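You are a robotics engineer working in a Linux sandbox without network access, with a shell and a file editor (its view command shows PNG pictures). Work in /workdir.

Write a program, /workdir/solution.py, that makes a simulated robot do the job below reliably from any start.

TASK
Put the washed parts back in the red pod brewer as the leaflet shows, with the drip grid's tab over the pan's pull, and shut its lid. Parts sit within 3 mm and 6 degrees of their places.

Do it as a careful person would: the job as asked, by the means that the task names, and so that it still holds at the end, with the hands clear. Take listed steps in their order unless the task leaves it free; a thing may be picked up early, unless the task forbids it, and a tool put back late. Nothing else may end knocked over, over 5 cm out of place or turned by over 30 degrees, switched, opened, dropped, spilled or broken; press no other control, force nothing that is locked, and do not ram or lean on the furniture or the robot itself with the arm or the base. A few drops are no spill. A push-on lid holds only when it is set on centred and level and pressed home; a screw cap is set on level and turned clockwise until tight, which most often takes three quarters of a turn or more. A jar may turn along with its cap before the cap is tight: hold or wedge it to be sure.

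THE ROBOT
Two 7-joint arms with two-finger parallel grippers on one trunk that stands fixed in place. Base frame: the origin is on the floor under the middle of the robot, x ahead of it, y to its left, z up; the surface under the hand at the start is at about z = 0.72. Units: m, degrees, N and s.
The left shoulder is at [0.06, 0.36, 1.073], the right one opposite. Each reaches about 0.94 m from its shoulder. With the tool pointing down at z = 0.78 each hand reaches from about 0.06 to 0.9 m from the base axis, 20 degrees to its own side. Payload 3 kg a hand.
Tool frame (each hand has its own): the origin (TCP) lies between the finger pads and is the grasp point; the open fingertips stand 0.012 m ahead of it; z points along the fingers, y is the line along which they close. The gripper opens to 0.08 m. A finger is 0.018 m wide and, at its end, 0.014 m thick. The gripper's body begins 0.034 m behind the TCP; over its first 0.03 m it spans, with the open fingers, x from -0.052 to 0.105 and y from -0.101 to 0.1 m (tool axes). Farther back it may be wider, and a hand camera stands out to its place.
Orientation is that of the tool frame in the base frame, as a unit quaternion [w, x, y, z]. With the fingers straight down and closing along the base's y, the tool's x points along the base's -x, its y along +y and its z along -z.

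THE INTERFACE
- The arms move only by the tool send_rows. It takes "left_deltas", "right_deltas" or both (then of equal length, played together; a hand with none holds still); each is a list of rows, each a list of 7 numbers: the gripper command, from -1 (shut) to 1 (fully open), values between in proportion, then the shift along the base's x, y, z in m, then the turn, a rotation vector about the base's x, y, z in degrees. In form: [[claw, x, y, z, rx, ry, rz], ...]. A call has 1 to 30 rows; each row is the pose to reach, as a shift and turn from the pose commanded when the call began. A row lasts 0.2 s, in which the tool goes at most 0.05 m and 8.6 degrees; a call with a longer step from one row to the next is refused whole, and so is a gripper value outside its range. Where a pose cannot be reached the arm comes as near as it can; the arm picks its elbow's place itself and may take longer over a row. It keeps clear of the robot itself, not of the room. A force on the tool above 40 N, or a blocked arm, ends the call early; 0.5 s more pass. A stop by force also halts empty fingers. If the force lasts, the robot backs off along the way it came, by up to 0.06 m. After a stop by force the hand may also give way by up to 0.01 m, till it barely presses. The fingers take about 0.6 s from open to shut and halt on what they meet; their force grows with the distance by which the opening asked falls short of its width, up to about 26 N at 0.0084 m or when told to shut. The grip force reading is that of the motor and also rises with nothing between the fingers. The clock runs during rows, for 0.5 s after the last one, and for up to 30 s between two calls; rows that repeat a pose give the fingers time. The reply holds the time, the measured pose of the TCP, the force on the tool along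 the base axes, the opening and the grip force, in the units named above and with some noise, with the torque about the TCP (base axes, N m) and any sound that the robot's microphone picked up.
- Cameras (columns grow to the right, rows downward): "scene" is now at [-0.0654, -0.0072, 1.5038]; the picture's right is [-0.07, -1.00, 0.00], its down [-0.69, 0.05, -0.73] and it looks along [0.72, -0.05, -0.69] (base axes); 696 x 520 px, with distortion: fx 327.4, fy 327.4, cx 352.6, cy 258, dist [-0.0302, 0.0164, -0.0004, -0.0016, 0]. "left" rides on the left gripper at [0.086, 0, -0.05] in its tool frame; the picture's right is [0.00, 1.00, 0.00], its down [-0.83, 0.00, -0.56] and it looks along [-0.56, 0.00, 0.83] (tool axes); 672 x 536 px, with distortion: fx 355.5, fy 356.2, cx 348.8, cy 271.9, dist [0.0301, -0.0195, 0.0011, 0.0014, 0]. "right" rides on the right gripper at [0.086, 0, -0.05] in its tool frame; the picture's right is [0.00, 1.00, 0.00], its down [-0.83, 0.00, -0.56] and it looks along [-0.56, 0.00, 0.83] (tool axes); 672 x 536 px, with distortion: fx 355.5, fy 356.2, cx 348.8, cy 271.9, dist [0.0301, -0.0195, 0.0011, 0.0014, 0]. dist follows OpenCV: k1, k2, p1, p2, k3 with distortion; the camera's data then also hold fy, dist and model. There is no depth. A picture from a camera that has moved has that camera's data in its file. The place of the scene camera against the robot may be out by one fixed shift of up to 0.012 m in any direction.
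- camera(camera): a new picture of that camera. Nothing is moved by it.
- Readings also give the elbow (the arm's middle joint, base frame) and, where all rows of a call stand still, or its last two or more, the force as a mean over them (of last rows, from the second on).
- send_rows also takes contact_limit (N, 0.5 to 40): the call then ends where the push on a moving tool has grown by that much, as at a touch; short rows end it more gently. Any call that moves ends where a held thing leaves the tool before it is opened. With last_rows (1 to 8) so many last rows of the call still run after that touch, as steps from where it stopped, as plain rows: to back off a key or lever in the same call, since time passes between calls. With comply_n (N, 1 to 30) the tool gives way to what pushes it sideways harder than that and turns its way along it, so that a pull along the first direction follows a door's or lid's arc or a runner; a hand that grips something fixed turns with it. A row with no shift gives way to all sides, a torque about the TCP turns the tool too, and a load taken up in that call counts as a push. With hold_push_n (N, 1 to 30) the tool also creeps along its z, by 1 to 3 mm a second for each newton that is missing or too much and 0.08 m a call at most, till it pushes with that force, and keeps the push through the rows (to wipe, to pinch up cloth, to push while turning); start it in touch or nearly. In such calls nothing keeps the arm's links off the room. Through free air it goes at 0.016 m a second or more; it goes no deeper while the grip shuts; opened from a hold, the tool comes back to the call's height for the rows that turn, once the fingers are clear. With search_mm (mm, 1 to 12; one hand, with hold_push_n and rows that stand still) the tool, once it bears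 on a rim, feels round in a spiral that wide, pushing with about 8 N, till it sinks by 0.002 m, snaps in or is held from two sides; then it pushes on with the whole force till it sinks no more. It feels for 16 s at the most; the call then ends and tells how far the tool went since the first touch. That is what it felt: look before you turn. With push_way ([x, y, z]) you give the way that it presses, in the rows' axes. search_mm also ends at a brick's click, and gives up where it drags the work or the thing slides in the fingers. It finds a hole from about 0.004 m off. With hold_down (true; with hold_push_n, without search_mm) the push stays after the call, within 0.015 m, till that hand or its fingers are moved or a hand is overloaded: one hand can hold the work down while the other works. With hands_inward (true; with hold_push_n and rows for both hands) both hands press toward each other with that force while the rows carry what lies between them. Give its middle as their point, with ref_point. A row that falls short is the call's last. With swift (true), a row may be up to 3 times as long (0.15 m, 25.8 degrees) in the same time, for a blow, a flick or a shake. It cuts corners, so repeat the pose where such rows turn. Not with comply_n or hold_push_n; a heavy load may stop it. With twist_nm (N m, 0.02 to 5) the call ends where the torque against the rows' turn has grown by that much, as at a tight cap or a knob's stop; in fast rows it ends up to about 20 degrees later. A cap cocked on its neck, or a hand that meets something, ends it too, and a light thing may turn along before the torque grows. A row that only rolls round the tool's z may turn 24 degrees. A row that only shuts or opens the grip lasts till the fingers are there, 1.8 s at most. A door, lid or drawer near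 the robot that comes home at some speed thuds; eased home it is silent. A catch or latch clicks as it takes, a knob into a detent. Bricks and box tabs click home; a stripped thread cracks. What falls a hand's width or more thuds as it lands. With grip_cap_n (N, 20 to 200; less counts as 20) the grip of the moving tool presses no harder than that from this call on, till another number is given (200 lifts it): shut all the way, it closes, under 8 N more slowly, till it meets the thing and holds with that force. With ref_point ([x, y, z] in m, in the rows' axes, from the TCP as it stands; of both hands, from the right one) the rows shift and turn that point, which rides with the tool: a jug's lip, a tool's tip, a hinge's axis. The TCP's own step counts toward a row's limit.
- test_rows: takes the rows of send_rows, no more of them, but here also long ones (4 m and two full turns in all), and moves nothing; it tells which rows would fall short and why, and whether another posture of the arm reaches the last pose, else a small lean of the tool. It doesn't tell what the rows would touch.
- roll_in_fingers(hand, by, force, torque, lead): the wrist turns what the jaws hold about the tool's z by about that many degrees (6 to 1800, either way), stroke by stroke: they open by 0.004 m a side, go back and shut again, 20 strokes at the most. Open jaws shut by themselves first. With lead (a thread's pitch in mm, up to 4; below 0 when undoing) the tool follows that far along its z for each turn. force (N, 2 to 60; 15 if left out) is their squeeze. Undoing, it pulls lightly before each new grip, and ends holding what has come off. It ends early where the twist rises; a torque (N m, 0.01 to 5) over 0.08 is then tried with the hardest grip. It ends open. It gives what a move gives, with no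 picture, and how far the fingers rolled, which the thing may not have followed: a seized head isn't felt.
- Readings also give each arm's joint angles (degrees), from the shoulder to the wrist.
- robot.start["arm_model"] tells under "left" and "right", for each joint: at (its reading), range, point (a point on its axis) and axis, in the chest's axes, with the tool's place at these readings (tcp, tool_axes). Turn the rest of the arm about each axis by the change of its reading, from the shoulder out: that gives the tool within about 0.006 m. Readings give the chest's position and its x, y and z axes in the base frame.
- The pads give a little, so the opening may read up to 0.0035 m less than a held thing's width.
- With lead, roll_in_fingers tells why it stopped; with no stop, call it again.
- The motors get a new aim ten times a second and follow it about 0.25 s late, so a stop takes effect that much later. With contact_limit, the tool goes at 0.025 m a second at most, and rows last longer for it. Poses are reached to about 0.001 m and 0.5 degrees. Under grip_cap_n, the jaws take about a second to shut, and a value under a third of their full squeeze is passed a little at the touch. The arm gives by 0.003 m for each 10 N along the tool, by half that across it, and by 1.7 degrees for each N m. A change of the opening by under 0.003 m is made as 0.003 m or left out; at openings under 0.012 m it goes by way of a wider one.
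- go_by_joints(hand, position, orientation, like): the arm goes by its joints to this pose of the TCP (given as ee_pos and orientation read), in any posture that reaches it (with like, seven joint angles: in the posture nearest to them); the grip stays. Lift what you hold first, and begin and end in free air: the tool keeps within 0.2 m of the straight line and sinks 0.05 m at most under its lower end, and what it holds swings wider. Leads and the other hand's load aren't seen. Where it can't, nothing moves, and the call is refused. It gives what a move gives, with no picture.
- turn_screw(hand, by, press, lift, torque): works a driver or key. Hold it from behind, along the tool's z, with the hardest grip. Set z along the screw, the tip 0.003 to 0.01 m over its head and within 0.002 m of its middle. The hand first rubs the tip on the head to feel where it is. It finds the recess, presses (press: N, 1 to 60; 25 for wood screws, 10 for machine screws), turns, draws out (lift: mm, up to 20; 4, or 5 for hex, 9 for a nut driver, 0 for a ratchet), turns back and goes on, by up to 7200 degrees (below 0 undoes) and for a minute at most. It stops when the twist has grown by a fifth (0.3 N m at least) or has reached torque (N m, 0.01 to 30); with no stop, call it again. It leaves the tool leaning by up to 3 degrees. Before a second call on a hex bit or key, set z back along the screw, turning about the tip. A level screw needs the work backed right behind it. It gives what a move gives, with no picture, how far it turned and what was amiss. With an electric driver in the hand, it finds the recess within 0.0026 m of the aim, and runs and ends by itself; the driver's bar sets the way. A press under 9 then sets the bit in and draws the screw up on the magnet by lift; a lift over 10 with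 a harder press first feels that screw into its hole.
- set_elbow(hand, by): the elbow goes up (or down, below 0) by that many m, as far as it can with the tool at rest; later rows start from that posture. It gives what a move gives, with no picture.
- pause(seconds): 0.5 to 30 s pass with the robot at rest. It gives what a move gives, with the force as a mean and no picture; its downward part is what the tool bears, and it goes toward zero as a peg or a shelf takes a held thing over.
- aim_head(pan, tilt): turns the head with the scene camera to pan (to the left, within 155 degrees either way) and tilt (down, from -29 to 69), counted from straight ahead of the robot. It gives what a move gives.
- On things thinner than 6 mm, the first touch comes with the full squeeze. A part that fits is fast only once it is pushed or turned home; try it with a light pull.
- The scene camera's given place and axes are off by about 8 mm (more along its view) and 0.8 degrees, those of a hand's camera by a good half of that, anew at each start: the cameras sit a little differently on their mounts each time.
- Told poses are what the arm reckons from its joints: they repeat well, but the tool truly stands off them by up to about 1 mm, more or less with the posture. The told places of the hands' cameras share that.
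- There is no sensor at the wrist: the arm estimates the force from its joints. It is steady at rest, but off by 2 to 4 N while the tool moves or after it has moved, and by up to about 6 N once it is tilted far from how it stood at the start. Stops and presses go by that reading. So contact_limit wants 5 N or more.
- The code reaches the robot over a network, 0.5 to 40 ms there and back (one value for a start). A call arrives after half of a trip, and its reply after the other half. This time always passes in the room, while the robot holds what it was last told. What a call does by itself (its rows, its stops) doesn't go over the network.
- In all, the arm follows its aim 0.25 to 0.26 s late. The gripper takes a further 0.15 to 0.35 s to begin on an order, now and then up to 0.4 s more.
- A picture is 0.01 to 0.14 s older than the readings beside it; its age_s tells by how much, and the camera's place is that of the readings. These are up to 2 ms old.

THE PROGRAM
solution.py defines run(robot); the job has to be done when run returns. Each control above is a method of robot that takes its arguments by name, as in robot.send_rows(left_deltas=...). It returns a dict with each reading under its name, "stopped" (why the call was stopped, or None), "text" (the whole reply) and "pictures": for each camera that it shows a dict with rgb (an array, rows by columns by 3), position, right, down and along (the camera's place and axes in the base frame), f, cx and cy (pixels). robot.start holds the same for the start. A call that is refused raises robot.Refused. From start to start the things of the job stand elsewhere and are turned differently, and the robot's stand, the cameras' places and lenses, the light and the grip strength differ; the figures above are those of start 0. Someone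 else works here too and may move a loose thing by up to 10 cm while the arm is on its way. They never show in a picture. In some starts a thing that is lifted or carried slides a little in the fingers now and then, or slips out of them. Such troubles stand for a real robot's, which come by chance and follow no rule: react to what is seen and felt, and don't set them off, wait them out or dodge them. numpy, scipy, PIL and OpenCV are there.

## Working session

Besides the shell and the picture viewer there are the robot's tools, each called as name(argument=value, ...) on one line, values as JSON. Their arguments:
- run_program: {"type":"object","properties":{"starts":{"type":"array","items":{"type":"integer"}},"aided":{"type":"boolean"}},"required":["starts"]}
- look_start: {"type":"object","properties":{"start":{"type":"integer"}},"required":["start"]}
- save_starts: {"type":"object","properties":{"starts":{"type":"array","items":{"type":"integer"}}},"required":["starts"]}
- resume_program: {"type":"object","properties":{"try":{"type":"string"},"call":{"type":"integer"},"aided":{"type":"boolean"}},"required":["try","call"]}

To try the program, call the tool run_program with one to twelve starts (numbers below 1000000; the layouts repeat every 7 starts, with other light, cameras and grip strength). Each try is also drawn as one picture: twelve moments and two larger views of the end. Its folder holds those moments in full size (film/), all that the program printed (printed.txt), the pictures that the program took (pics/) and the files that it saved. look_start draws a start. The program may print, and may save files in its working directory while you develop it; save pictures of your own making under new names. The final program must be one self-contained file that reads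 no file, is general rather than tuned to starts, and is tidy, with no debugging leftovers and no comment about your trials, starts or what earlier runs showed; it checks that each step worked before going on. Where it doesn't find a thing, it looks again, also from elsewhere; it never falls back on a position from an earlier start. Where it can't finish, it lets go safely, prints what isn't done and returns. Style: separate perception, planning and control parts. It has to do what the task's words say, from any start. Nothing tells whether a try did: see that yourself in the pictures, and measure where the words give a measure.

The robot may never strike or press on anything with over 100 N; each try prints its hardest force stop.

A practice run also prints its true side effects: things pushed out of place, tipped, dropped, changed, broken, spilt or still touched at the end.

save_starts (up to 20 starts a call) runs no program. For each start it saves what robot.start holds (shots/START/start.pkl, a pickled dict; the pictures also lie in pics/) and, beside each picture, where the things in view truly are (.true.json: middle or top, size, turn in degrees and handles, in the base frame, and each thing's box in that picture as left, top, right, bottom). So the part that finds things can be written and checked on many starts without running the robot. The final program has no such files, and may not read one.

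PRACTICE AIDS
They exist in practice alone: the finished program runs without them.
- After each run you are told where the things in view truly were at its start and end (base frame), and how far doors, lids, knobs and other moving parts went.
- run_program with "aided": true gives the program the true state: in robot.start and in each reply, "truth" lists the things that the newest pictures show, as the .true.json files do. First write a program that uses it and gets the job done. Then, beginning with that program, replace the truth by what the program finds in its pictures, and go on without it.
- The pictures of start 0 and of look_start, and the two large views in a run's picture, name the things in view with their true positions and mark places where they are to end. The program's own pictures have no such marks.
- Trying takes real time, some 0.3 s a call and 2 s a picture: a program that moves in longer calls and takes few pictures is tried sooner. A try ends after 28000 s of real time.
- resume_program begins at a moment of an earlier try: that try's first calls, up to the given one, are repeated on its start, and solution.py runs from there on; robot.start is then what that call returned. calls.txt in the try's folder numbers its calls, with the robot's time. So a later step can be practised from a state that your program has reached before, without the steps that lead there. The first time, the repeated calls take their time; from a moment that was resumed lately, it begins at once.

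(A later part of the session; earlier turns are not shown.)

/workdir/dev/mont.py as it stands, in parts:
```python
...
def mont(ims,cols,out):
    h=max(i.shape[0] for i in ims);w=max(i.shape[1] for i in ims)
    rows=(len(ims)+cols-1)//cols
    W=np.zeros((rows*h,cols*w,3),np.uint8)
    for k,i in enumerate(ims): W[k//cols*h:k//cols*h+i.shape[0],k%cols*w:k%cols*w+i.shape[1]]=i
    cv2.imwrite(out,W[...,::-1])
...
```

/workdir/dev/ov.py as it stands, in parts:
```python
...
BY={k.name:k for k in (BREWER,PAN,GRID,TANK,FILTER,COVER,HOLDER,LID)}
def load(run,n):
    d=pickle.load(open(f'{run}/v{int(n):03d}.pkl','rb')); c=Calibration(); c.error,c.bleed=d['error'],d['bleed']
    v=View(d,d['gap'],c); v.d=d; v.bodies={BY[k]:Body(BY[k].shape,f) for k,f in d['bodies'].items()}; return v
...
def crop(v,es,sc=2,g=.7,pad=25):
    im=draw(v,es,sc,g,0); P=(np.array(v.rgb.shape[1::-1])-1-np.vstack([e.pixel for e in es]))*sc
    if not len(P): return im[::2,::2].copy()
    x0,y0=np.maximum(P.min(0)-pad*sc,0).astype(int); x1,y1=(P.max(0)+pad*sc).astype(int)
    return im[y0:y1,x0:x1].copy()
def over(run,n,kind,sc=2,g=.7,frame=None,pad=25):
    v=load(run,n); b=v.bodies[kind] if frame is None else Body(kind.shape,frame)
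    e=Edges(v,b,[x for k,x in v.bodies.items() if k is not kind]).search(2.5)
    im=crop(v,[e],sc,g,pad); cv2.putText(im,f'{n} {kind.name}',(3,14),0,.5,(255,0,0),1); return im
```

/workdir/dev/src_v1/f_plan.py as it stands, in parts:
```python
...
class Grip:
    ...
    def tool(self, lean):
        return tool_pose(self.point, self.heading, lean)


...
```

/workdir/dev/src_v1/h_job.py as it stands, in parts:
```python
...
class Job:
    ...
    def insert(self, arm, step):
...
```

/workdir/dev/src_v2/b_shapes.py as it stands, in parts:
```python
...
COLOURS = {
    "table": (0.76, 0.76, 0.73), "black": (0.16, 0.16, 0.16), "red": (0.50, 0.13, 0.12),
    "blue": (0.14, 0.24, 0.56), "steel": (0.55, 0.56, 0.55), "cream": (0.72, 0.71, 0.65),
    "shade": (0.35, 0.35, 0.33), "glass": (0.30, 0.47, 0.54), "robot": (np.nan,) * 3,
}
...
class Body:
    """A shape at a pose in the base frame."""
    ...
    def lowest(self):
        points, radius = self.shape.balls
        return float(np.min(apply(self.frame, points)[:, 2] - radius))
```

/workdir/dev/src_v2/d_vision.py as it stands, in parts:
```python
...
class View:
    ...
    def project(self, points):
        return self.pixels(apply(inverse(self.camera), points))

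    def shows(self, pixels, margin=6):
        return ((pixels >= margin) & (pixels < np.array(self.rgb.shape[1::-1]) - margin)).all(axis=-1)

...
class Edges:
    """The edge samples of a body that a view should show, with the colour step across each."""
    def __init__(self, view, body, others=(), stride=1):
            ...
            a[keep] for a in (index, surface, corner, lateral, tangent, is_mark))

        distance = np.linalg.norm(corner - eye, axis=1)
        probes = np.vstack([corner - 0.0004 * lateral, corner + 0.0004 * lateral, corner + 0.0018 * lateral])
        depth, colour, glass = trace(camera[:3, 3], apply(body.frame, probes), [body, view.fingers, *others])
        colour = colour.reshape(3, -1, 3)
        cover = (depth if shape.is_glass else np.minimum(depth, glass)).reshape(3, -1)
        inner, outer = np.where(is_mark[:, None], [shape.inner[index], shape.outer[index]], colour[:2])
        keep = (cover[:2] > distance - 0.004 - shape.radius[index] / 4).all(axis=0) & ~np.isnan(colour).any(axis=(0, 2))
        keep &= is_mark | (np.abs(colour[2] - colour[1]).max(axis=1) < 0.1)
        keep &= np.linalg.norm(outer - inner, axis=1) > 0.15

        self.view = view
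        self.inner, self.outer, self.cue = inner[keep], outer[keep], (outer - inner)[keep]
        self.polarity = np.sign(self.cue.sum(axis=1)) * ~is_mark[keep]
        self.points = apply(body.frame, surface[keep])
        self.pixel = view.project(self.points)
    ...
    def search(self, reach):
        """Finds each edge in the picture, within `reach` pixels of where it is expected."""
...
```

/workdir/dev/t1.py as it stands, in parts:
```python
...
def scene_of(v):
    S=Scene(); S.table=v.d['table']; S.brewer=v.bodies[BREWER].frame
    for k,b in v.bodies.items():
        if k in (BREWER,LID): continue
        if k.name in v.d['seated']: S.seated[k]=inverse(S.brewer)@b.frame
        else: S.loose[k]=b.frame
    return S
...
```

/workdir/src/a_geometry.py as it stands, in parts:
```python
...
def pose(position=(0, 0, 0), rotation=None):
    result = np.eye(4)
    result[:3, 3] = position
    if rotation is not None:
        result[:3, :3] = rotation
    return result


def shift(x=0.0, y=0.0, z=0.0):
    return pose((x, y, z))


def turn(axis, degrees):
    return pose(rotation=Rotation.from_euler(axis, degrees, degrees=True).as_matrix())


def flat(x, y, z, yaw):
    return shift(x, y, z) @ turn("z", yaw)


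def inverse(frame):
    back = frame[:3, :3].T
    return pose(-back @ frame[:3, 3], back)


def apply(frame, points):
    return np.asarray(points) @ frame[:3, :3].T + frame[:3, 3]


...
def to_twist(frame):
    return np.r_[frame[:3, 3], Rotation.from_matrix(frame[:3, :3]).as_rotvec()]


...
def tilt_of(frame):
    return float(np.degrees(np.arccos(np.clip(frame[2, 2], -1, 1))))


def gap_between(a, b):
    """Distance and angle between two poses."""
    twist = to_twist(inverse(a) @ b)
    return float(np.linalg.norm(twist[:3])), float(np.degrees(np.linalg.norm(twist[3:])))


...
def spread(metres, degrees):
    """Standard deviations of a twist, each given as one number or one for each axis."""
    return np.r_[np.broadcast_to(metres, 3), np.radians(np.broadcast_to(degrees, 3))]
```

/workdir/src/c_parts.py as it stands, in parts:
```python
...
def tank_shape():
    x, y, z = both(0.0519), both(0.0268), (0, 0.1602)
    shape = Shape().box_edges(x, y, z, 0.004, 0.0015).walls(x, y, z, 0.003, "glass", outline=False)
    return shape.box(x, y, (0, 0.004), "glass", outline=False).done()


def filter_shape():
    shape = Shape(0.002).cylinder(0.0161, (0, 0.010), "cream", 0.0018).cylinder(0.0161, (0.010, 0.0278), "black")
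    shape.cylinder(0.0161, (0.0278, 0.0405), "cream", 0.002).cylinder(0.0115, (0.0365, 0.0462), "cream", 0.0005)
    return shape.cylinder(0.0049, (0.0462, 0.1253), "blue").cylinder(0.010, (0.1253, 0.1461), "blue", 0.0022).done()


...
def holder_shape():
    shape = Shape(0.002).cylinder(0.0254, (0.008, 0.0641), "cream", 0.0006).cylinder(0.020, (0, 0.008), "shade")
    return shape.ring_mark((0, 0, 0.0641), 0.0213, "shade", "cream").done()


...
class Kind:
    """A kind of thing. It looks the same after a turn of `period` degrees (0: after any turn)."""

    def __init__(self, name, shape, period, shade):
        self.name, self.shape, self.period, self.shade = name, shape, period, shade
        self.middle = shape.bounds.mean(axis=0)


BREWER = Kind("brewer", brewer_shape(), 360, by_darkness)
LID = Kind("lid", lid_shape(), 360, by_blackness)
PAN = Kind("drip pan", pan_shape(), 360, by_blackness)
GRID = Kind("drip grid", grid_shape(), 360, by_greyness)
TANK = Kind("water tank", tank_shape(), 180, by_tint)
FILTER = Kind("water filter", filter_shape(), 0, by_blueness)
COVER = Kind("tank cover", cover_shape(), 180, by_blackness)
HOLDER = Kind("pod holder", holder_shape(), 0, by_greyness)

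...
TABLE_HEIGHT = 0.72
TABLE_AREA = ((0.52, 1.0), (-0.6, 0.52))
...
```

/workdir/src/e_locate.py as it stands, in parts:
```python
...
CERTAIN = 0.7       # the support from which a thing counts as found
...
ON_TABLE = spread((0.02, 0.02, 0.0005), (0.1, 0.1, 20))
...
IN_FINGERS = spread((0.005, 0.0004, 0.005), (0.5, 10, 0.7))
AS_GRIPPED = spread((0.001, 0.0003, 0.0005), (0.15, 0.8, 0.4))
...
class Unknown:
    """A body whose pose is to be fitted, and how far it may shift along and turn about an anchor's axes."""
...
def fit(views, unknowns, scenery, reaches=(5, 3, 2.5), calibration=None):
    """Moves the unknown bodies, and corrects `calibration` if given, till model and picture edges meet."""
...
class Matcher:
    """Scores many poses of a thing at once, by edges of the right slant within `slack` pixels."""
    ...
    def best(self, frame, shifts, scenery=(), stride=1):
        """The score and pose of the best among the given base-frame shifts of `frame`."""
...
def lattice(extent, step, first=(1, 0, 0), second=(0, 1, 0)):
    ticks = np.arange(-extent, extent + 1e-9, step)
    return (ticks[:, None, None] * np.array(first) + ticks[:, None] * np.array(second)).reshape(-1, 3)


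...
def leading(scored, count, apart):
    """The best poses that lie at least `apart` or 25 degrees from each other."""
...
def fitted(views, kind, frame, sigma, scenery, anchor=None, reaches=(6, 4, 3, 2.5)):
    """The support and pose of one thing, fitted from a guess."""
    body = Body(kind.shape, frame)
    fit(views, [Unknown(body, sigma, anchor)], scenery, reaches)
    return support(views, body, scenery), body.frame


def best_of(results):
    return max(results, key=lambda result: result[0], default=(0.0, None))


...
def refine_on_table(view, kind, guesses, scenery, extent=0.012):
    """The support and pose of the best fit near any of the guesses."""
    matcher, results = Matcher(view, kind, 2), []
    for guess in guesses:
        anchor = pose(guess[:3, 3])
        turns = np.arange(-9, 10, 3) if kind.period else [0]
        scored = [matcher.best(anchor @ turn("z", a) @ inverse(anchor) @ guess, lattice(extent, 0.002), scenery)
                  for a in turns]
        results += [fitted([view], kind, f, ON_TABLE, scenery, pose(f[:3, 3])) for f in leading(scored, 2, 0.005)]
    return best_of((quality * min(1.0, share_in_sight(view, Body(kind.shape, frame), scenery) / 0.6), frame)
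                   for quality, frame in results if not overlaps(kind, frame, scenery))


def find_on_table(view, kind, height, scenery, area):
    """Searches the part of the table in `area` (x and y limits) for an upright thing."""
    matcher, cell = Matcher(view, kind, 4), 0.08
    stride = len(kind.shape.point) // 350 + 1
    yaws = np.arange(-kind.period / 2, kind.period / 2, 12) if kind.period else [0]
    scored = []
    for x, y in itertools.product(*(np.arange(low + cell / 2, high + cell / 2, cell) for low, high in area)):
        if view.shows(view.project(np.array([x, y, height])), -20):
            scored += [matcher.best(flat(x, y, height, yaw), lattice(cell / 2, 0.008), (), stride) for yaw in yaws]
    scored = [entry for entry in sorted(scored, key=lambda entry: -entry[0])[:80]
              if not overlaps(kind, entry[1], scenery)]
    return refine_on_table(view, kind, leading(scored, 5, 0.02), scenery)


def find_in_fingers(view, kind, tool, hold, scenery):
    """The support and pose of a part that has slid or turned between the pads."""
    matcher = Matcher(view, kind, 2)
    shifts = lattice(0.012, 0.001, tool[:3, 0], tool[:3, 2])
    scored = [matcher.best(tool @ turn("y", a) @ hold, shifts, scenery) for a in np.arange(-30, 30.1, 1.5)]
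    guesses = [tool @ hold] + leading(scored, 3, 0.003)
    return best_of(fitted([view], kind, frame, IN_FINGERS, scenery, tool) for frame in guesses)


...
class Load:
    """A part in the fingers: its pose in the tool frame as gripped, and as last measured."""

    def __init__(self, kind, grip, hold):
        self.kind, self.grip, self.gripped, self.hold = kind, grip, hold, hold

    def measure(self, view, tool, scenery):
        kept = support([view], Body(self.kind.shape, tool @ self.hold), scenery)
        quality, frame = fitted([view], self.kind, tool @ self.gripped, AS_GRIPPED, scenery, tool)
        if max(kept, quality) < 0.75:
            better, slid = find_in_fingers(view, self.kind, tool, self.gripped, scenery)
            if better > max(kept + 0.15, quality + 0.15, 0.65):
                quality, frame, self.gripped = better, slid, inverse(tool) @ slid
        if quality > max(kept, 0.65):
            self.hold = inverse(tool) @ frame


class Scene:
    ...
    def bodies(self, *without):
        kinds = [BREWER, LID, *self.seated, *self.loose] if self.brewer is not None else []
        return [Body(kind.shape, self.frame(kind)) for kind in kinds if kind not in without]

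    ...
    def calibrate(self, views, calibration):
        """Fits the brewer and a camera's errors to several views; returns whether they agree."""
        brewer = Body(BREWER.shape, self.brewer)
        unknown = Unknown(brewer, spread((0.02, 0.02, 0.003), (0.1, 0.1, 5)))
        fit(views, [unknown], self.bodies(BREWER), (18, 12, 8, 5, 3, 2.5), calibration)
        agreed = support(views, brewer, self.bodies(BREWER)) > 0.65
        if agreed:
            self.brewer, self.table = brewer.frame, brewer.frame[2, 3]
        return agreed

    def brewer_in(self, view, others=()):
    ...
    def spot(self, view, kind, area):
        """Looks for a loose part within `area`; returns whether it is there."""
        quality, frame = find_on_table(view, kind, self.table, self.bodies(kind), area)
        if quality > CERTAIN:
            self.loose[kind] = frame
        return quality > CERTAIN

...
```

View /workdir/dev/m.png

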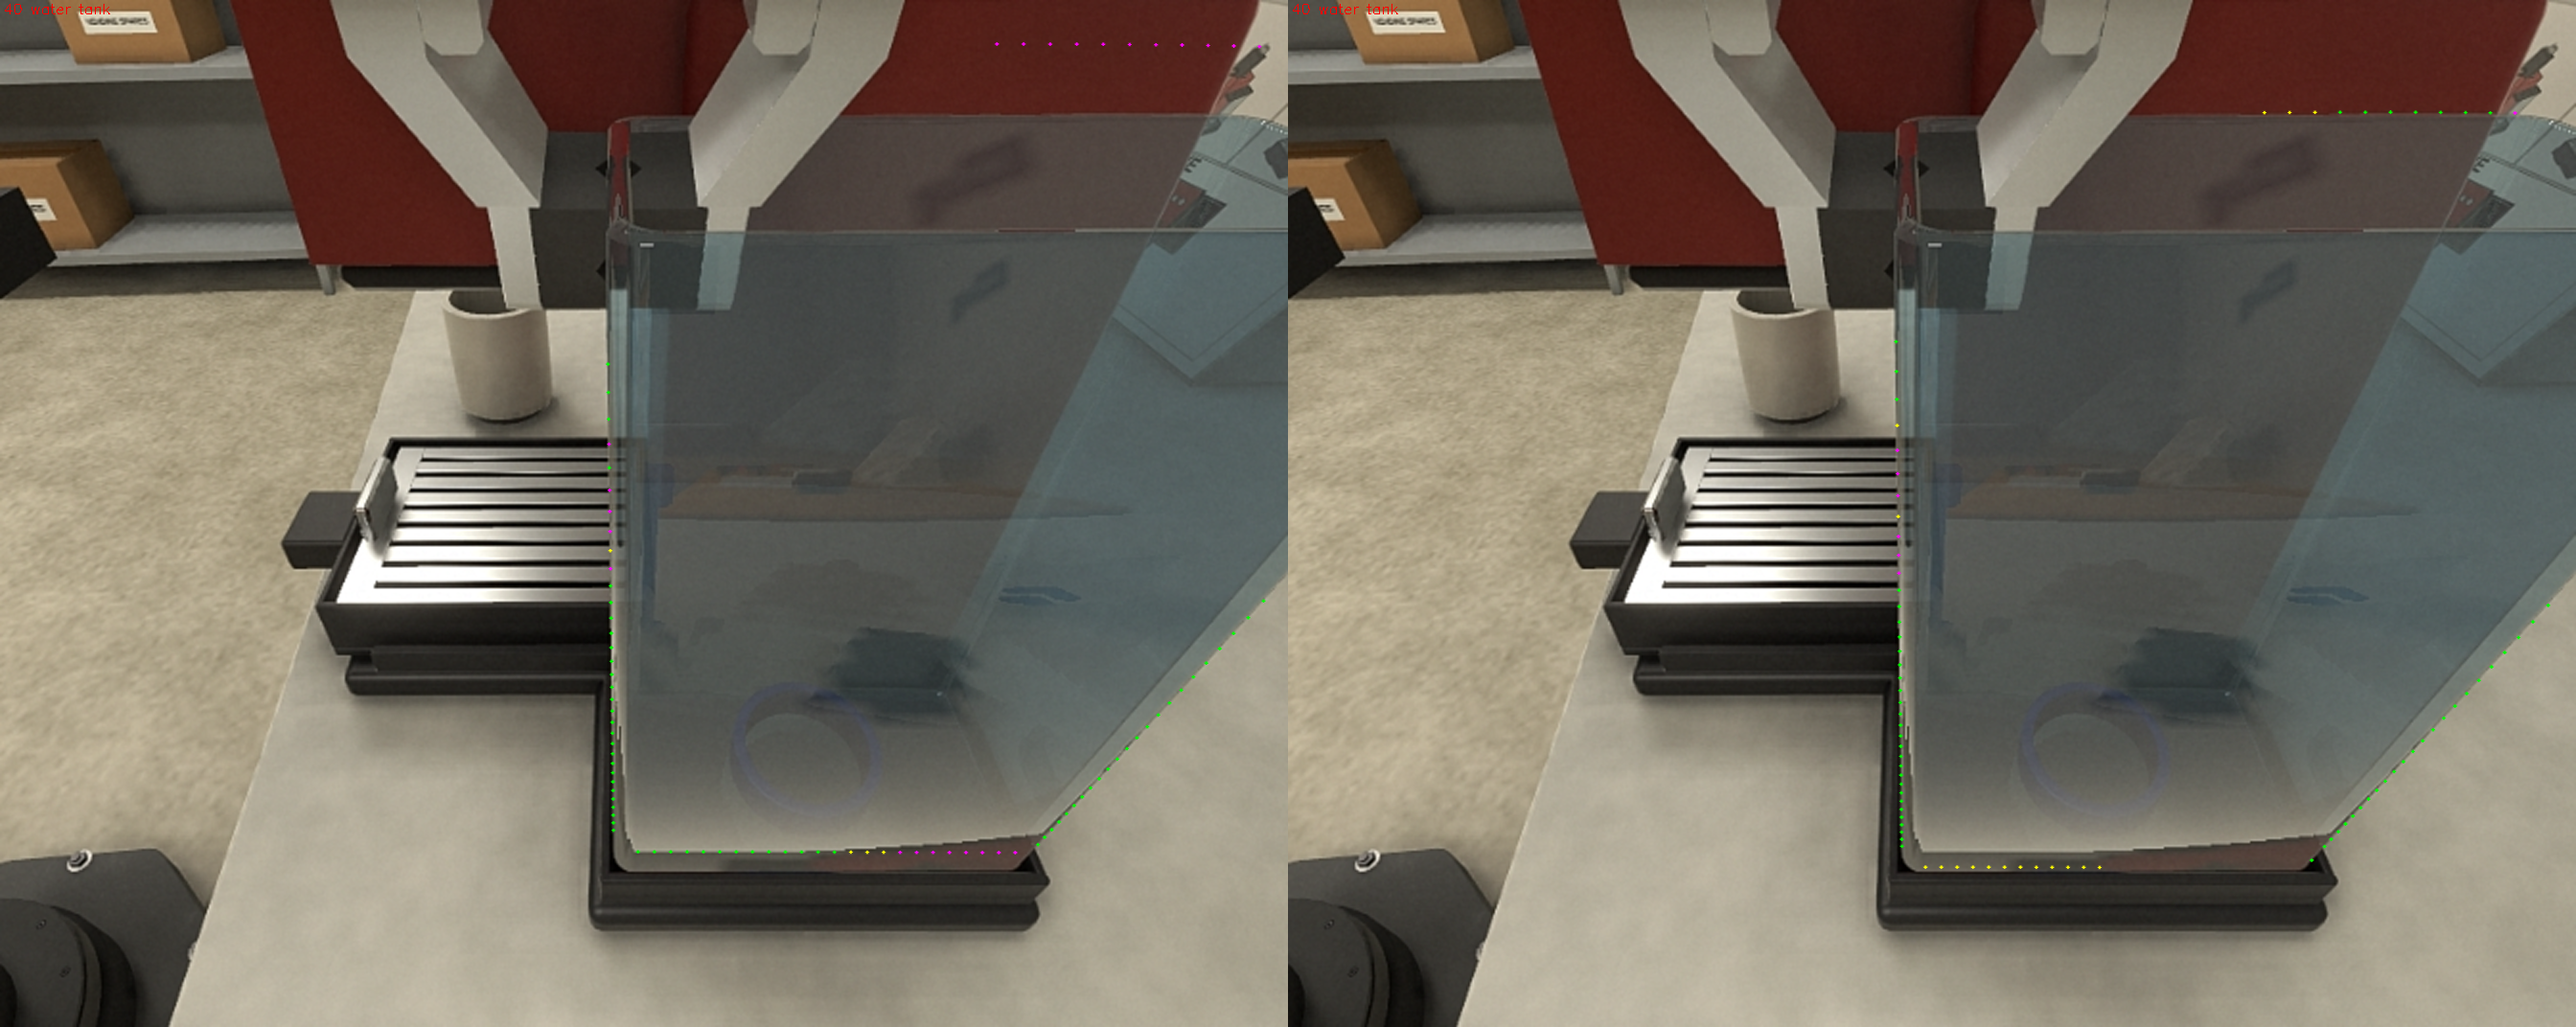

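```bash
cd /workdir && cat > dev/t6.py <<'E'
import sys; sys.path.insert(0,'/workdir/dev')
from t1 import *
def err(v,kind,f):
    t=[t for n,t in v.d['truth'].items() if n.endswith(kind.name)]
    return np.round((apply(f,kind.middle)-t[0]['centre'])*1e3,1) if t else None
SL=spread((0.0015,0.0003,0.0015),(0.15,0.8,0.4))
for run in sys.argv[1:]:
    prev=None; cnt=0
    for f in sorted(glob.glob(run+'/v*.pkl')):
        n=int(f[-7:-4]); v=load(run,n); name=v.d['load']
        if not name: prev=None; continue
        kind=BY[name]
        if prev!=name: gr=inverse(v.tool)@v.bodies[kind].frame; cnt=0
        prev=name; cnt+=1
        if cnt>5: continue
        sc=[b for k,b in v.bodies.items() if k is not kind]
        q,fr=fitted([v],kind,v.tool@gr,AS_GRIPPED,sc,v.tool); t=time.process_time()
        q2,fr2=best_of(fitted([v],kind,v.tool@shift(z=d)@gr,SL,sc,v.tool) for d in np.arange(0.002,0.0161,0.002)); t=time.process_time()-t
        d=(to_twist(inverse(v.tool)@fr2@inverse(fr)@v.tool)*F).round(1)[[0,2,4]]
        if q2>q+0.03 and (abs(d[1])>1.2 or q2>q+.12): print(run[-8:],n,name[:12].ljust(12),'%.2f'%q,err(v,kind,fr),'| %.2f'%q2,err(v,kind,fr2),d,'%.1fs'%t,flush=True)
E
(python3 dev/t6.py runs/018_start{15,2,4,6,7} > /tmp/a.txt &  python3 dev/t6.py runs/018_start{9,10,11,12,13,14} > /tmp/b.txt; wait); cat /tmp/a.txt /tmp/b.txt | cut -c1-130
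```

```text
_start15 39 water tank   0.69 [-0.2  0.6  8.8] | 0.92 [-0.4  0.3 -0.3] [2.6 8.6 0.4] 0.2s
_start15 40 water tank   0.69 [0.4 0.5 9.2] | 0.89 [0.1 0.2 0. ] [2.7 8.7 0.3] 0.1s
_start15 41 water tank   0.72 [-0.8  0.7  8.8] | 0.81 [-0.6  4.3 -0.5] [-1.   9.8 -0.1] 0.1s
_start15 42 water tank   0.66 [0.2 1.2 9.6] | 0.89 [0.  1.  0.5] [2.6 8.7 0.2] 0.1s
_start15 43 water tank   0.72 [ 0.3 -0.1  8.7] | 0.83 [ 0.3 -0.   0.2] [1.8 8.3 0.1] 0.1s
8_start2 44 water tank   0.82 [ 0.7  1.  -0.2] | 0.87 [ 0.9  1.1 -1.8] [ 0.5  1.5 -0.4] 0.1s
8_start4 47 tank cover   0.40 [-0.4  1.3  3.2] | 0.70 [-0.2  0.9 -0.5] [1.5 3.4 0.2] 0.2s
8_start4 48 tank cover   0.40 [-0.2  1.7  2.9] | 0.66 [-0.   0.7 -0.5] [1.8 3.  0.8] 0.2s
8_start4 49 tank cover   0.30 [-0.6  0.8  3.6] | 0.73 [-0.7  0.5  0.4] [1.1 3.1 0.6] 0.2s
8_start6 33 water tank   0.72 [ 0.8 -0.1 -0.2] | 0.82 [ 0.6  1.  -7.1] [ 2.   6.7 -1.4] 0.1s
_start11 35 water tank   0.77 [-0.3  1.   0.4] | 0.85 [ -1.    4.8 -10.4] [ 0.1 11.2 -0.8] 0.1s
_start11 36 water tank   0.80 [0.7 0.9 0.9] | 0.86 [ -0.1   4.7 -10. ] [-0.  11.2 -0.7] 0.1s
_start11 44 water filter 0.00 [-0.8  1.5  0.2] | 0.06 [-0.9  1.6 -2.9] [0.6 3.1 0.1] 0.3s
_start11 48 tank cover   0.14 [7.4 0.5 0.3] | 0.33 [10.3  0.6 -2.8] [-0.4  4.3 -0. ] 0.2s
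_start13 33 water tank   0.78 [-1.1  2.  -0.7] | 0.83 [-1.1  2.1 -2.2] [ 0.6  1.4 -0.4] 0.1s
_start14 47 tank cover   0.42 [ 0.2 -4.   6.5] | 0.75 [-0.5 -1.5  0.3] [-0.7  6.7  0.5] 0.2s
_start14 48 tank cover   0.43 [-0.2 -4.   5.8] | 0.75 [-1.1 -1.6 -0.2] [-0.6  6.5  0.2] 0.2s
_start14 49 tank cover   0.27 [-0.  -4.1  6.5] | 0.77 [-0.8 -1.5  0.4] [-0.8  6.8  0.9] 0.1s
```

```bash
cd /workdir && cat > /tmp/t.py <<'E'
import sys; sys.path.insert(0,'/workdir/dev')
from t1 import *
import re
R=[]
for f in glob.glob('/workdir/runs/018_*/joints.txt'):
    for l in open(f):
        m=re.match(r'(\d+) v(\d+) (\w+) \[(.*?)\] h (\S+) lean (\S+) \[(.*?)\] \[(.*?)\]',l)
        J=eval(m[7]); R.append((f.split('/')[3],int(m[2]),m[3],np.array(m[4].split(),float),float(m[5]),float(m[6]),J,eval(m[8])))
J=np.array([r[6] for r in R if 'start15' not in r[0]])
for side in ('left','right'):
    A=np.array([r[6] for r in R if 'start15' not in r[0] and r[2]==side]); print(side,A.min(0),A.max(0))
for r in sorted(R,key=lambda r:r[6][5])[:200:8]: print(r)
d=pickle.load(open('/workdir/shots/0/start.pkl','rb'))
for s in ('left','right'): print(s,d['arm_model'][s])
E
python3 /tmp/t.py
```

```text
left [ -66.7   -6.7  -79.8   54.1  -69.4  -22.7 -105. ] [106.3  68.   77.3 152.   53.4  96.  119.4]
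right [ -27.3  -27.   -28.2   42.5  -15.8  -31.  -128.5] [ 35.6  82.3  31.6 146.   49.1  89.3  59.7]
('018_start15', 112, 'left', array([0.58, 0.1 , 1.03]), -53.0, 37.0, (3.1, 18.1, 13.4, 103.7, -146.8, -33.0, 117.5), (0.2331, 0.332, 1.3478))
('018_start15', 112, 'left', array([0.58, 0.11, 1.03]), -53.0, 36.0, (-0.2, 18.0, 17.1, 103.9, -149.7, -32.6, 119.6), (0.2331, 0.3362, 1.3491))
('018_start15', 112, 'left', array([0.58, 0.12, 1.03]), -50.0, 36.0, (8.5, 15.9, 6.8, 105.7, -147.0, -32.3, 119.9), (0.222, 0.326, 1.3538))
('018_start15', 112, 'left', array([0.57, 0.15, 1.02]), -38.0, 33.0, (58.3, 15.0, -50.2, 113.8, -135.3, -32.1, 119.9), (0.1842, 0.2802, 1.3651))
('018_start11', 47, 'right', array([ 0.71, -0.3 ,  0.77]), -0.0, 37.0, (-11.9, 51.5, 28.8, 113.3, 48.1, -30.0, -52.4), (0.354, -0.3811, 1.213))
('018_start7', 22, 'left', array([0.53, 0.18, 0.8 ]), 1.0, 28.0, (31.9, 28.9, 2.8, 143.0, 49.2, -22.7, -14.9), (0.249, 0.238, 1.3101))
('018_start2', 70, 'left', array([ 0.66, -0.03,  0.94]), -14.0, 55.0, (78.7, 44.5, -49.2, 118.8, -1.9, -19.3, 41.9), (0.172, 0.117, 1.261))
('018_start14', 23, 'left', array([0.65, 0.29, 0.74]), 0.0, 28.0, (6.9, 43.9, 5.8, 124.8, 28.9, -18.4, -19.5), (0.3349, 0.3181, 1.244))
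('018_start7', 21, 'left', array([0.63, 0.29, 0.79]), 0.0, 28.0, (8.8, 33.8, 4.9, 133.2, 30.9, -16.7, -19.5), (0.2998, 0.316, 1.2899))
('018_start14', 23, 'left', array([0.66, 0.29, 0.8 ]), 0.0, 28.0, (11.8, 34.6, 1.1, 128.9, 31.6, -12.5, -19.7), (0.302, 0.3082, 1.286))
('018_start7', 12, 'left', array([0.58, 0.22, 0.74]), -1.0, 18.0, (27.3, 37.1, -13.2, 134.8, -16.3, -8.7, 33.3), (0.2951, 0.2598, 1.277))
('018_start7', 12, 'left', array([0.57, 0.22, 0.77]), -1.0, 18.0, (26.8, 31.9, -13.0, 138.2, -17.1, -7.1, 33.1), (0.2779, 0.2699, 1.299))
('018_start9', 29, 'left', array([0.59, 0.1 , 0.79]), -8.0, 25.0, (45.0, 34.5, -19.0, 130.0, -13.3, -6.2, 37.2), (0.251, 0.2071, 1.289))
('018_start15', 33, 'left', array([0.56, 0.  , 0.77]), -5.0, 28.0, (67.9, 43.5, -28.4, 124.7, 6.3, -5.3, 38.5), (0.198, 0.1241, 1.2521))
('018_start14', 12, 'left', array([0.58, 0.22, 0.78]), -1.0, 17.0, (25.6, 30.2, -11.9, 137.4, -16.9, -4.2, 32.1), (0.2738, 0.2758, 1.305))
('018_start6', 20, 'left', array([0.76, 0.33, 0.77]), -4.0, 28.0, (-0.1, 49.0, 1.9, 105.8, -7.8, -3.1, 4.5), (0.353, 0.3579, 1.2181))
('018_start4', 12, 'left', array([0.62, 0.22, 0.76]), -1.0, 18.0, (20.1, 36.6, -7.5, 128.5, -11.7, -2.4, 25.6), (0.302, 0.2831, 1.278))
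('018_start6', 20, 'left', array([0.78, 0.32, 0.74]), -4.0, 28.0, (1.0, 53.8, 1.0, 100.6, -7.6, -2.2, 4.7), (0.3641, 0.353, 1.1929))
('018_start9', 34, 'left', array([ 0.56, -0.01,  0.82]), -11.0, 28.0, (63.2, 35.3, -26.4, 125.3, -9.4, -1.7, 42.5), (0.2019, 0.1599, 1.288))
('018_start15', 31, 'left', array([0.56, 0.  , 0.78]), -5.0, 25.0, (64.9, 40.4, -25.8, 124.9, 5.5, -1.0, 37.2), (0.2033, 0.138, 1.266))
('018_start11', 12, 'left', array([0.62, 0.22, 0.78]), -1.0, 18.0, (21.8, 33.6, -8.0, 129.7, -4.9, -0.3, 20.0), (0.29, 0.2799, 1.2911))
('018_start2', 39, 'left', array([ 0.65, -0.03,  0.77]), -14.0, 29.0, (49.8, 49.2, -16.8, 106.0, -2.1, 0.2, 29.3), (0.2658, 0.153, 1.22))
('018_start13', 21, 'left', array([0.78, 0.33, 0.8 ]), -4.0, 28.0, (-2.6, 46.2, 4.1, 104.5, -12.5, 1.4, 7.5), (0.3449, 0.367, 1.2321))
('018_start2', 22, 'left', array([0.68, 0.2 , 0.74]), -8.0, 18.0, (15.5, 45.3, -2.0, 113.6, -9.1, 3.3, 14.9), (0.333, 0.287, 1.2361))
('018_start8', 26, 'left', array([0.63, 0.02, 0.78]), -6.0, 24.0, (50.0, 43.3, -18.7, 113.5, -2.3, 3.9, 34.6), (0.2561, 0.1669, 1.2492))
left {'at': [12.33, 12.52, 5.43, 92.61, -1.22, 74.92, 17.94], 'range': [[-164.0, 164.0], [-99.0, 99.0], [-164.0, 164.0], [6.0, 174.0], [-164.0, 164.0], [-33.0, 179.0], [-209.0, 119.0]], 'point': [[0.06, 0.36, 0.0], [0.06, 0.36, 0.0], [0.1269, 0.3454, 0.3085], [0.2036, 0.3206, 0.2907], [0.5773, 0.2014, 0.2705], [0.5773, 0.2014, 0.2705], [0.661, 0.1743, 0.1635]], 'axis': [[0.0, 0.0, -1.0], [0.2136, 0.9769, 0.0], [-0.2118, 0.0463, -0.9762], [0.3029, 0.9528, -0.0205], [-0.9186, 0.2976, 0.26], [0.3082, 0.9513, 0.0], [-0.0001, 0.0, 1.0]], 'slides': [False, False, False, False, False, False, False], 'tcp': [0.661, 0.1743, 0.0635], 'tool_axes': [[-1.0, 0.0002, -0.0001], [0.0002, 1.0, 0.0], [0.0001, 0.0, -1.0]]}
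right {'at': [2.46, -9.48, 4.56, 129.36, 0.89, 60.06, 6.47], 'range': [[-164.0, 164.0], [-99.0, 99.0], [-164.0, 164.0], [6.0, 174.0], [-164.0, 164.0], [-33.0, 179.0], [-209.0, 119.0]], 'point': [[0.06, -0.36, 0.0], [0.06, -0.36, 0.0], [0.008, -0.3622, 0.3117], [0.0888, -0.3522, 0.3252], [0.4602, -0.3085, 0.2053], [0.4602, -0.3085, 0.2053], [0.5477, -0.2985, 0.0984]], 'axis': [[0.0, 0.0, 1.0], [-0.0428, 0.9991, 0.0], [-0.1646, -0.0071, 0.9863], [-0.121, 0.9926, -0.0131], [0.8613, 0.0984, -0.4985], [-0.1133, 0.9936, 0.0003], [0.0006, 0.0004, -1.0]], 'slides': [False, False, False, False, False, False, False], 'tcp': [0.5478, -0.2984, -0.0016], 'tool_axes': [[-1.0, -0.0006, -0.0006], [-0.0006, 1.0, 0.0004], [0.0006, 0.0004, -1.0]]}
```

```bash
cd /workdir && cat > /tmp/t.py <<'E'
import sys; sys.path.insert(0,'/workdir/dev')
from t1 import *
ims=[]
for n in range(60,68):
    v=load('/workdir/runs/018_start9',n); p=v.project(np.array([.574,.253,.745]))
    if not v.shows(p): continue
    im=cv2.getRectSubPix((v.rgb*255).astype(np.uint8),(130,130),tuple(p))
    ims.append(cv2.resize(im,None,fx=4,fy=4,interpolation=cv2.INTER_CUBIC))
    print(n,[t for k,t in v.d['truth'].items() if 'holder' in k])
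mont(ims,3,'/workdir/dev/m.png')
v=load('/workdir/runs/018_start10',45);print([t for k,t in v.d['truth'].items() if 'filter' in k])
E
python3 /tmp/t.py
```

```text
60 [{'name': 'pod holder', 'centre': [0.574, 0.253, 0.745], 'size': [0.051, 0.051, 0.064], 'yaw': -53.0, 'tilt': 90, 'foot_top_z': [0.709, 0.781]}]
61 [{'name': 'pod holder', 'centre': [0.574, 0.253, 0.745], 'size': [0.051, 0.051, 0.064], 'yaw': -53.0, 'tilt': 90, 'foot_top_z': [0.709, 0.781]}]
62 [{'name': 'pod holder', 'centre': [0.574, 0.253, 0.745], 'size': [0.051, 0.051, 0.064], 'yaw': -53.0, 'tilt': 90, 'foot_top_z': [0.709, 0.781]}]
63 [{'name': 'pod holder', 'centre': [0.574, 0.253, 0.745], 'size': [0.051, 0.051, 0.064], 'yaw': -53.0, 'tilt': 90, 'foot_top_z': [0.709, 0.781]}]
66 [{'name': 'pod holder', 'centre': [0.574, 0.253, 0.745], 'size': [0.051, 0.051, 0.064], 'yaw': -53.0, 'tilt': 90, 'foot_top_z': [0.709, 0.781]}]
67 [{'name': 'pod holder', 'centre': [0.574, 0.253, 0.745], 'size': [0.051, 0.051, 0.064], 'yaw': -53.0, 'tilt': 90, 'foot_top_z': [0.709, 0.781]}]
[{'name': 'water filter', 'centre': [0.582, -0.423, 0.734], 'size': [0.032, 0.032, 0.146], 'yaw': -33.0, 'tilt': 93, 'foot_top_z': [0.709, 0.759]}]
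```

View /workdir/dev/m.png

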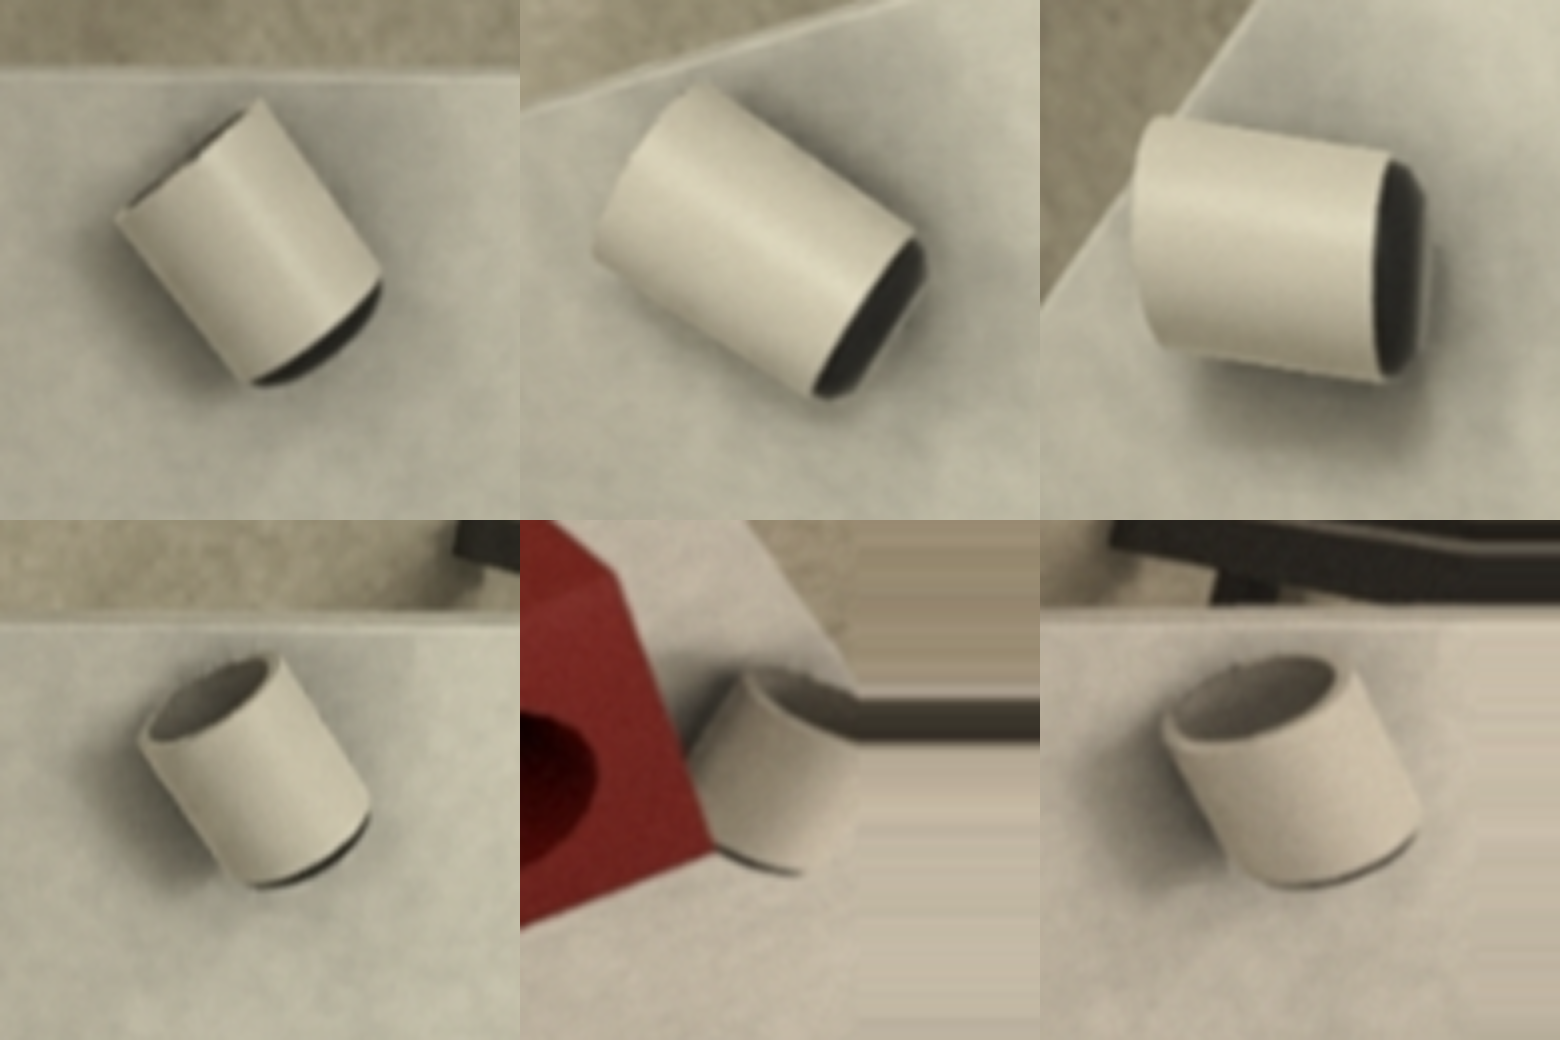

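```bash
cd /workdir && cp -r src src_018 && python3 - <<'E'
import re
def sub(path,a,b,n=1):
    s=open(path).read(); assert s.count(a)>=1,(path,a); assert n==0 or s.count(a)==n,(path,a,s.count(a)); open(path,'w').write(s.replace(a,b))
P='src/c_parts.py'
sub(P,'''    """A kind of thing. It looks the same after a turn of `period` degrees (0: after any turn)."""

    def __init__(self, name, shape, period, shade):
        self.name, self.shape, self.period, self.shade = name, shape, period, shade
        self.middle = shape.bounds.mean(axis=0)
''','''    """A kind of thing. It looks the same after a turn of `period` degrees (0: after any turn).

    `falls` are the ways in which it may tip over; `rests` are its poses on a level, upright first.
    """

    def __init__(self, name, shape, period, shade, falls=()):
        self.name, self.shape, self.period, self.shade = name, shape, period, shade
        self.middle = shape.bounds.mean(axis=0)
        tipped = [turn(*fall) @ shift(*-self.middle) for fall in falls]
        self.rests = [np.eye(4)] + [shift(z=-Body(shape, frame).lowest()) @ frame for frame in tipped]

    def period_at(self, frame):
        """The turn about the vertical after which it looks the same in this pose."""
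        return self.period if abs(frame[2, 2]) > 0.9 else 360
''')
sub(P,'tank_shape(), 180, by_tint)','tank_shape(), 180, by_tint, [("x", 90), ("y", 90)])')
sub(P,'filter_shape(), 0, by_blueness)','filter_shape(), 0, by_blueness, [("y", 93.3)])')
sub(P,'holder_shape(), 0, by_greyness)','holder_shape(), 0, by_greyness, [("y", 90), ("y", 180)])')
P='src/d_vision.py'
sub(P,'''        keep = (cover[:2] > distance''','''        if tilt_of(body.frame) > 45 and body.lowest() < TABLE_HEIGHT + 0.005:       # it lies in its own shadow
            outer[(outer == COLOURS["table"]).all(axis=1)] *= 0.75
        keep = (cover[:2] > distance''')
P='src/e_locate.py'
sub(P,'''        anchor = pose(guess[:3, 3])
        turns = np.arange(-9, 10, 3) if kind.period else [0]
''','''        anchor = pose(apply(guess, kind.middle))
        turns = np.arange(-9, 10, 3) if kind.period_at(guess) else [0]
''')
sub(P,"results += [fitted([view], kind, f, ON_TABLE, scenery, pose(f[:3, 3])) for f in leading(scored, 2, 0.005)]",
      "results += [fitted([view], kind, frame, ON_TABLE, scenery, anchor) for frame in leading(scored, 2, 0.005)]")
sub(P,'''def find_on_table(view, kind, height, scenery, area):
    """Searches the part of the table in `area` (x and y limits) for an upright thing."""
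    matcher, cell = Matcher(view, kind, 4), 0.08
    stride = len(kind.shape.point) // 350 + 1
    yaws = np.arange(-kind.period / 2, kind.period / 2, 12) if kind.period else [0]
''','''def find_on_table(view, kind, height, scenery, area, rest=np.eye(4)):
    """Searches the part of the table in `area` (x and y limits) for a thing in one of its rests."""
    matcher, cell, period = Matcher(view, kind, 4), 0.08, kind.period_at(rest)
    stride = len(kind.shape.point) // 350 + 1
    yaws = np.arange(-period / 2, period / 2, 12) if period else [0]
''')
sub(P,"scored += [matcher.best(flat(x, y, height, yaw), lattice(cell / 2, 0.008), (), stride) for yaw in yaws]",
      "scored += [matcher.best(flat(x, y, height, yaw) @ rest, lattice(cell / 2, 0.008), (), stride) for yaw in yaws]")
sub(P,'''    """The support and pose of a part that has slid or turned between the pads."""''',
'''    """The support and pose of a part that has slid or turned between the pads; a turn counts against it."""''')
sub(P,'''    guesses = [tool @ hold] + leading(scored, 3, 0.003)
    return best_of(fitted([view], kind, frame, IN_FINGERS, scenery, tool) for frame in guesses)
''','''    guesses = [(frame, IN_FINGERS) for frame in (tool @ hold, *leading(scored, 3, 0.003))]
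    guesses += [(tool @ shift(z=slide) @ hold, AS_GRIPPED) for slide in np.arange(0.002, 0.017, 0.002)]
    results = [fitted([view], kind, frame, sigma, scenery, tool) for frame, sigma in guesses]
    return best_of((quality - min(gap_between(tool @ hold, frame)[1] / 100, 0.1), frame) for quality, frame in results)
''')
sub(P,'''    """A part in the fingers: its pose in the tool frame as gripped, and as last measured."""

    def __init__(self, kind, grip, hold):
        self.kind, self.grip, self.gripped, self.hold = kind, grip, hold, hold
''','''    """A part in the fingers: its pose in the tool frame as gripped and as last measured, and where it lay."""

    def __init__(self, kind, grip, hold, origin):
        self.kind, self.grip, self.gripped, self.hold, self.origin = kind, grip, hold, hold, origin
''')
sub(P,"if max(kept, quality) < 0.75:","if max(kept, quality) < 0.8:")
sub(P,'''        fit(views, [unknown], self.bodies(BREWER), (18, 12, 8, 5, 3, 2.5), calibration)
''','''        fit(views, [unknown], self.bodies(BREWER), (18, 12, 8, 5, 3, 2.5), calibration)
        if abs(brewer.frame[2, 3] - TABLE_HEIGHT) < 0.006:      # the told height is then the better value
            brewer.frame = shift(z=TABLE_HEIGHT - brewer.frame[2, 3]) @ brewer.frame
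            unknown = Unknown(brewer, spread((0.02, 0.02, 0.00003), (0.1, 0.1, 5)))
            fit(views, [unknown], self.bodies(BREWER), (8, 5, 3, 2.5), calibration)
''')
sub(P,'''        quality, frame = find_on_table(view, kind, self.table, self.bodies(kind), area)
        if quality > CERTAIN:
''','''        quality, frame = 0.0, None
        for rest in kind.rests:
            if quality < 0.85:
                found = find_on_table(view, kind, self.table, self.bodies(kind), area, rest)
                quality, frame = found if found[0] > quality + 0.1 else (quality, frame)
        if quality > CERTAIN:
''')
E
cat > /tmp/t.py <<'E'
import sys; sys.path.insert(0,'/workdir/dev')
from t1 import *
ims=[]
for run,ns,kind in (('018_start9',(60,61,62,63,67),HOLDER),('018_start10',(45,46,48),FILTER)):
  for n in ns:
    v=load('/workdir/runs/'+run,n); S=scene_of(v); 
    for i,rest in enumerate(kind.rests):
        t=time.time(); q,f=find_on_table(v,kind,.72,S.bodies(kind),TABLE_AREA,rest)
        print(n,i,'%.2f'%q,None if f is None else (apply(f,kind.middle).round(4).tolist(),round(np.degrees(np.arctan2(f[1,2],f[0,2])),1)),'%.1fs'%(time.time()-t))
        if i==1: ims.append(over('/workdir/runs/'+run,n,kind,4,1,f,pad=15)) if kind in v.bodies else ims.append(crop(v,[Edges(v,Body(kind.shape,f),S.bodies(kind)).search(2.5)],4,1,15))
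mont(ims,4,'/workdir/dev/m.png')
E
python3 /tmp/t.py
```

```text
60 0 0.29 ([1.0172, 0.3758, 0.7521], np.float64(2.3)) 0.5s
60 1 0.97 ([0.5722, 0.252, 0.7453], np.float64(-142.6)) 3.5s
60 2 0.18 ([0.6076, -0.1315, 0.752], np.float64(22.4)) 0.5s
61 0 0.28 ([0.97, 0.3655, 0.752], np.float64(-1.2)) 0.6s
61 1 0.73 ([0.5736, 0.253, 0.7453], np.float64(-141.8)) 3.5s
61 2 0.20 ([1.003, 0.3719, 0.752], np.float64(4.0)) 0.6s
62 0 0.31 ([1.0029, 0.1954, 0.7521], np.float64(-153.7)) 0.6s
62 1 0.52 ([0.5716, 0.2516, 0.7453], np.float64(-142.5)) 4.1s
62 2 0.16 ([0.5653, 0.2458, 0.752], np.float64(32.6)) 0.5s
63 0 0.23 ([0.9669, 0.3391, 0.752], np.float64(18.0)) 0.6s
63 1 0.80 ([0.573, 0.2523, 0.7452], np.float64(-143.3)) 4.2s
63 2 0.20 ([0.5727, 0.2495, 0.752], np.float64(149.4)) 0.5s
67 0 0.30 ([0.5288, 0.2025, 0.7521], np.float64(-46.7)) 0.6s
67 1 0.57 ([0.5678, 0.2467, 0.7453], np.float64(36.8)) 4.0s
67 2 0.27 ([0.5317, 0.2018, 0.7521], np.float64(139.9)) 0.6s
45 0 0.04 ([0.5895, -0.3589, 0.7931], np.float64(35.9)) 0.6s
45 1 0.72 ([0.5806, -0.4238, 0.7339], np.float64(-130.4)) 4.6s
46 0 0.13 ([0.5743, -0.46, 0.7931], np.float64(151.3)) 0.6s
46 1 0.68 ([0.5818, -0.4227, 0.7337], np.float64(-130.2)) 4.3s
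48 0 0.21 ([0.5453, -0.4693, 0.7931], np.float64(-12.8)) 0.7s
48 1 0.65 ([0.5807, -0.4235, 0.734], np.float64(-130.4)) 5.3s
```

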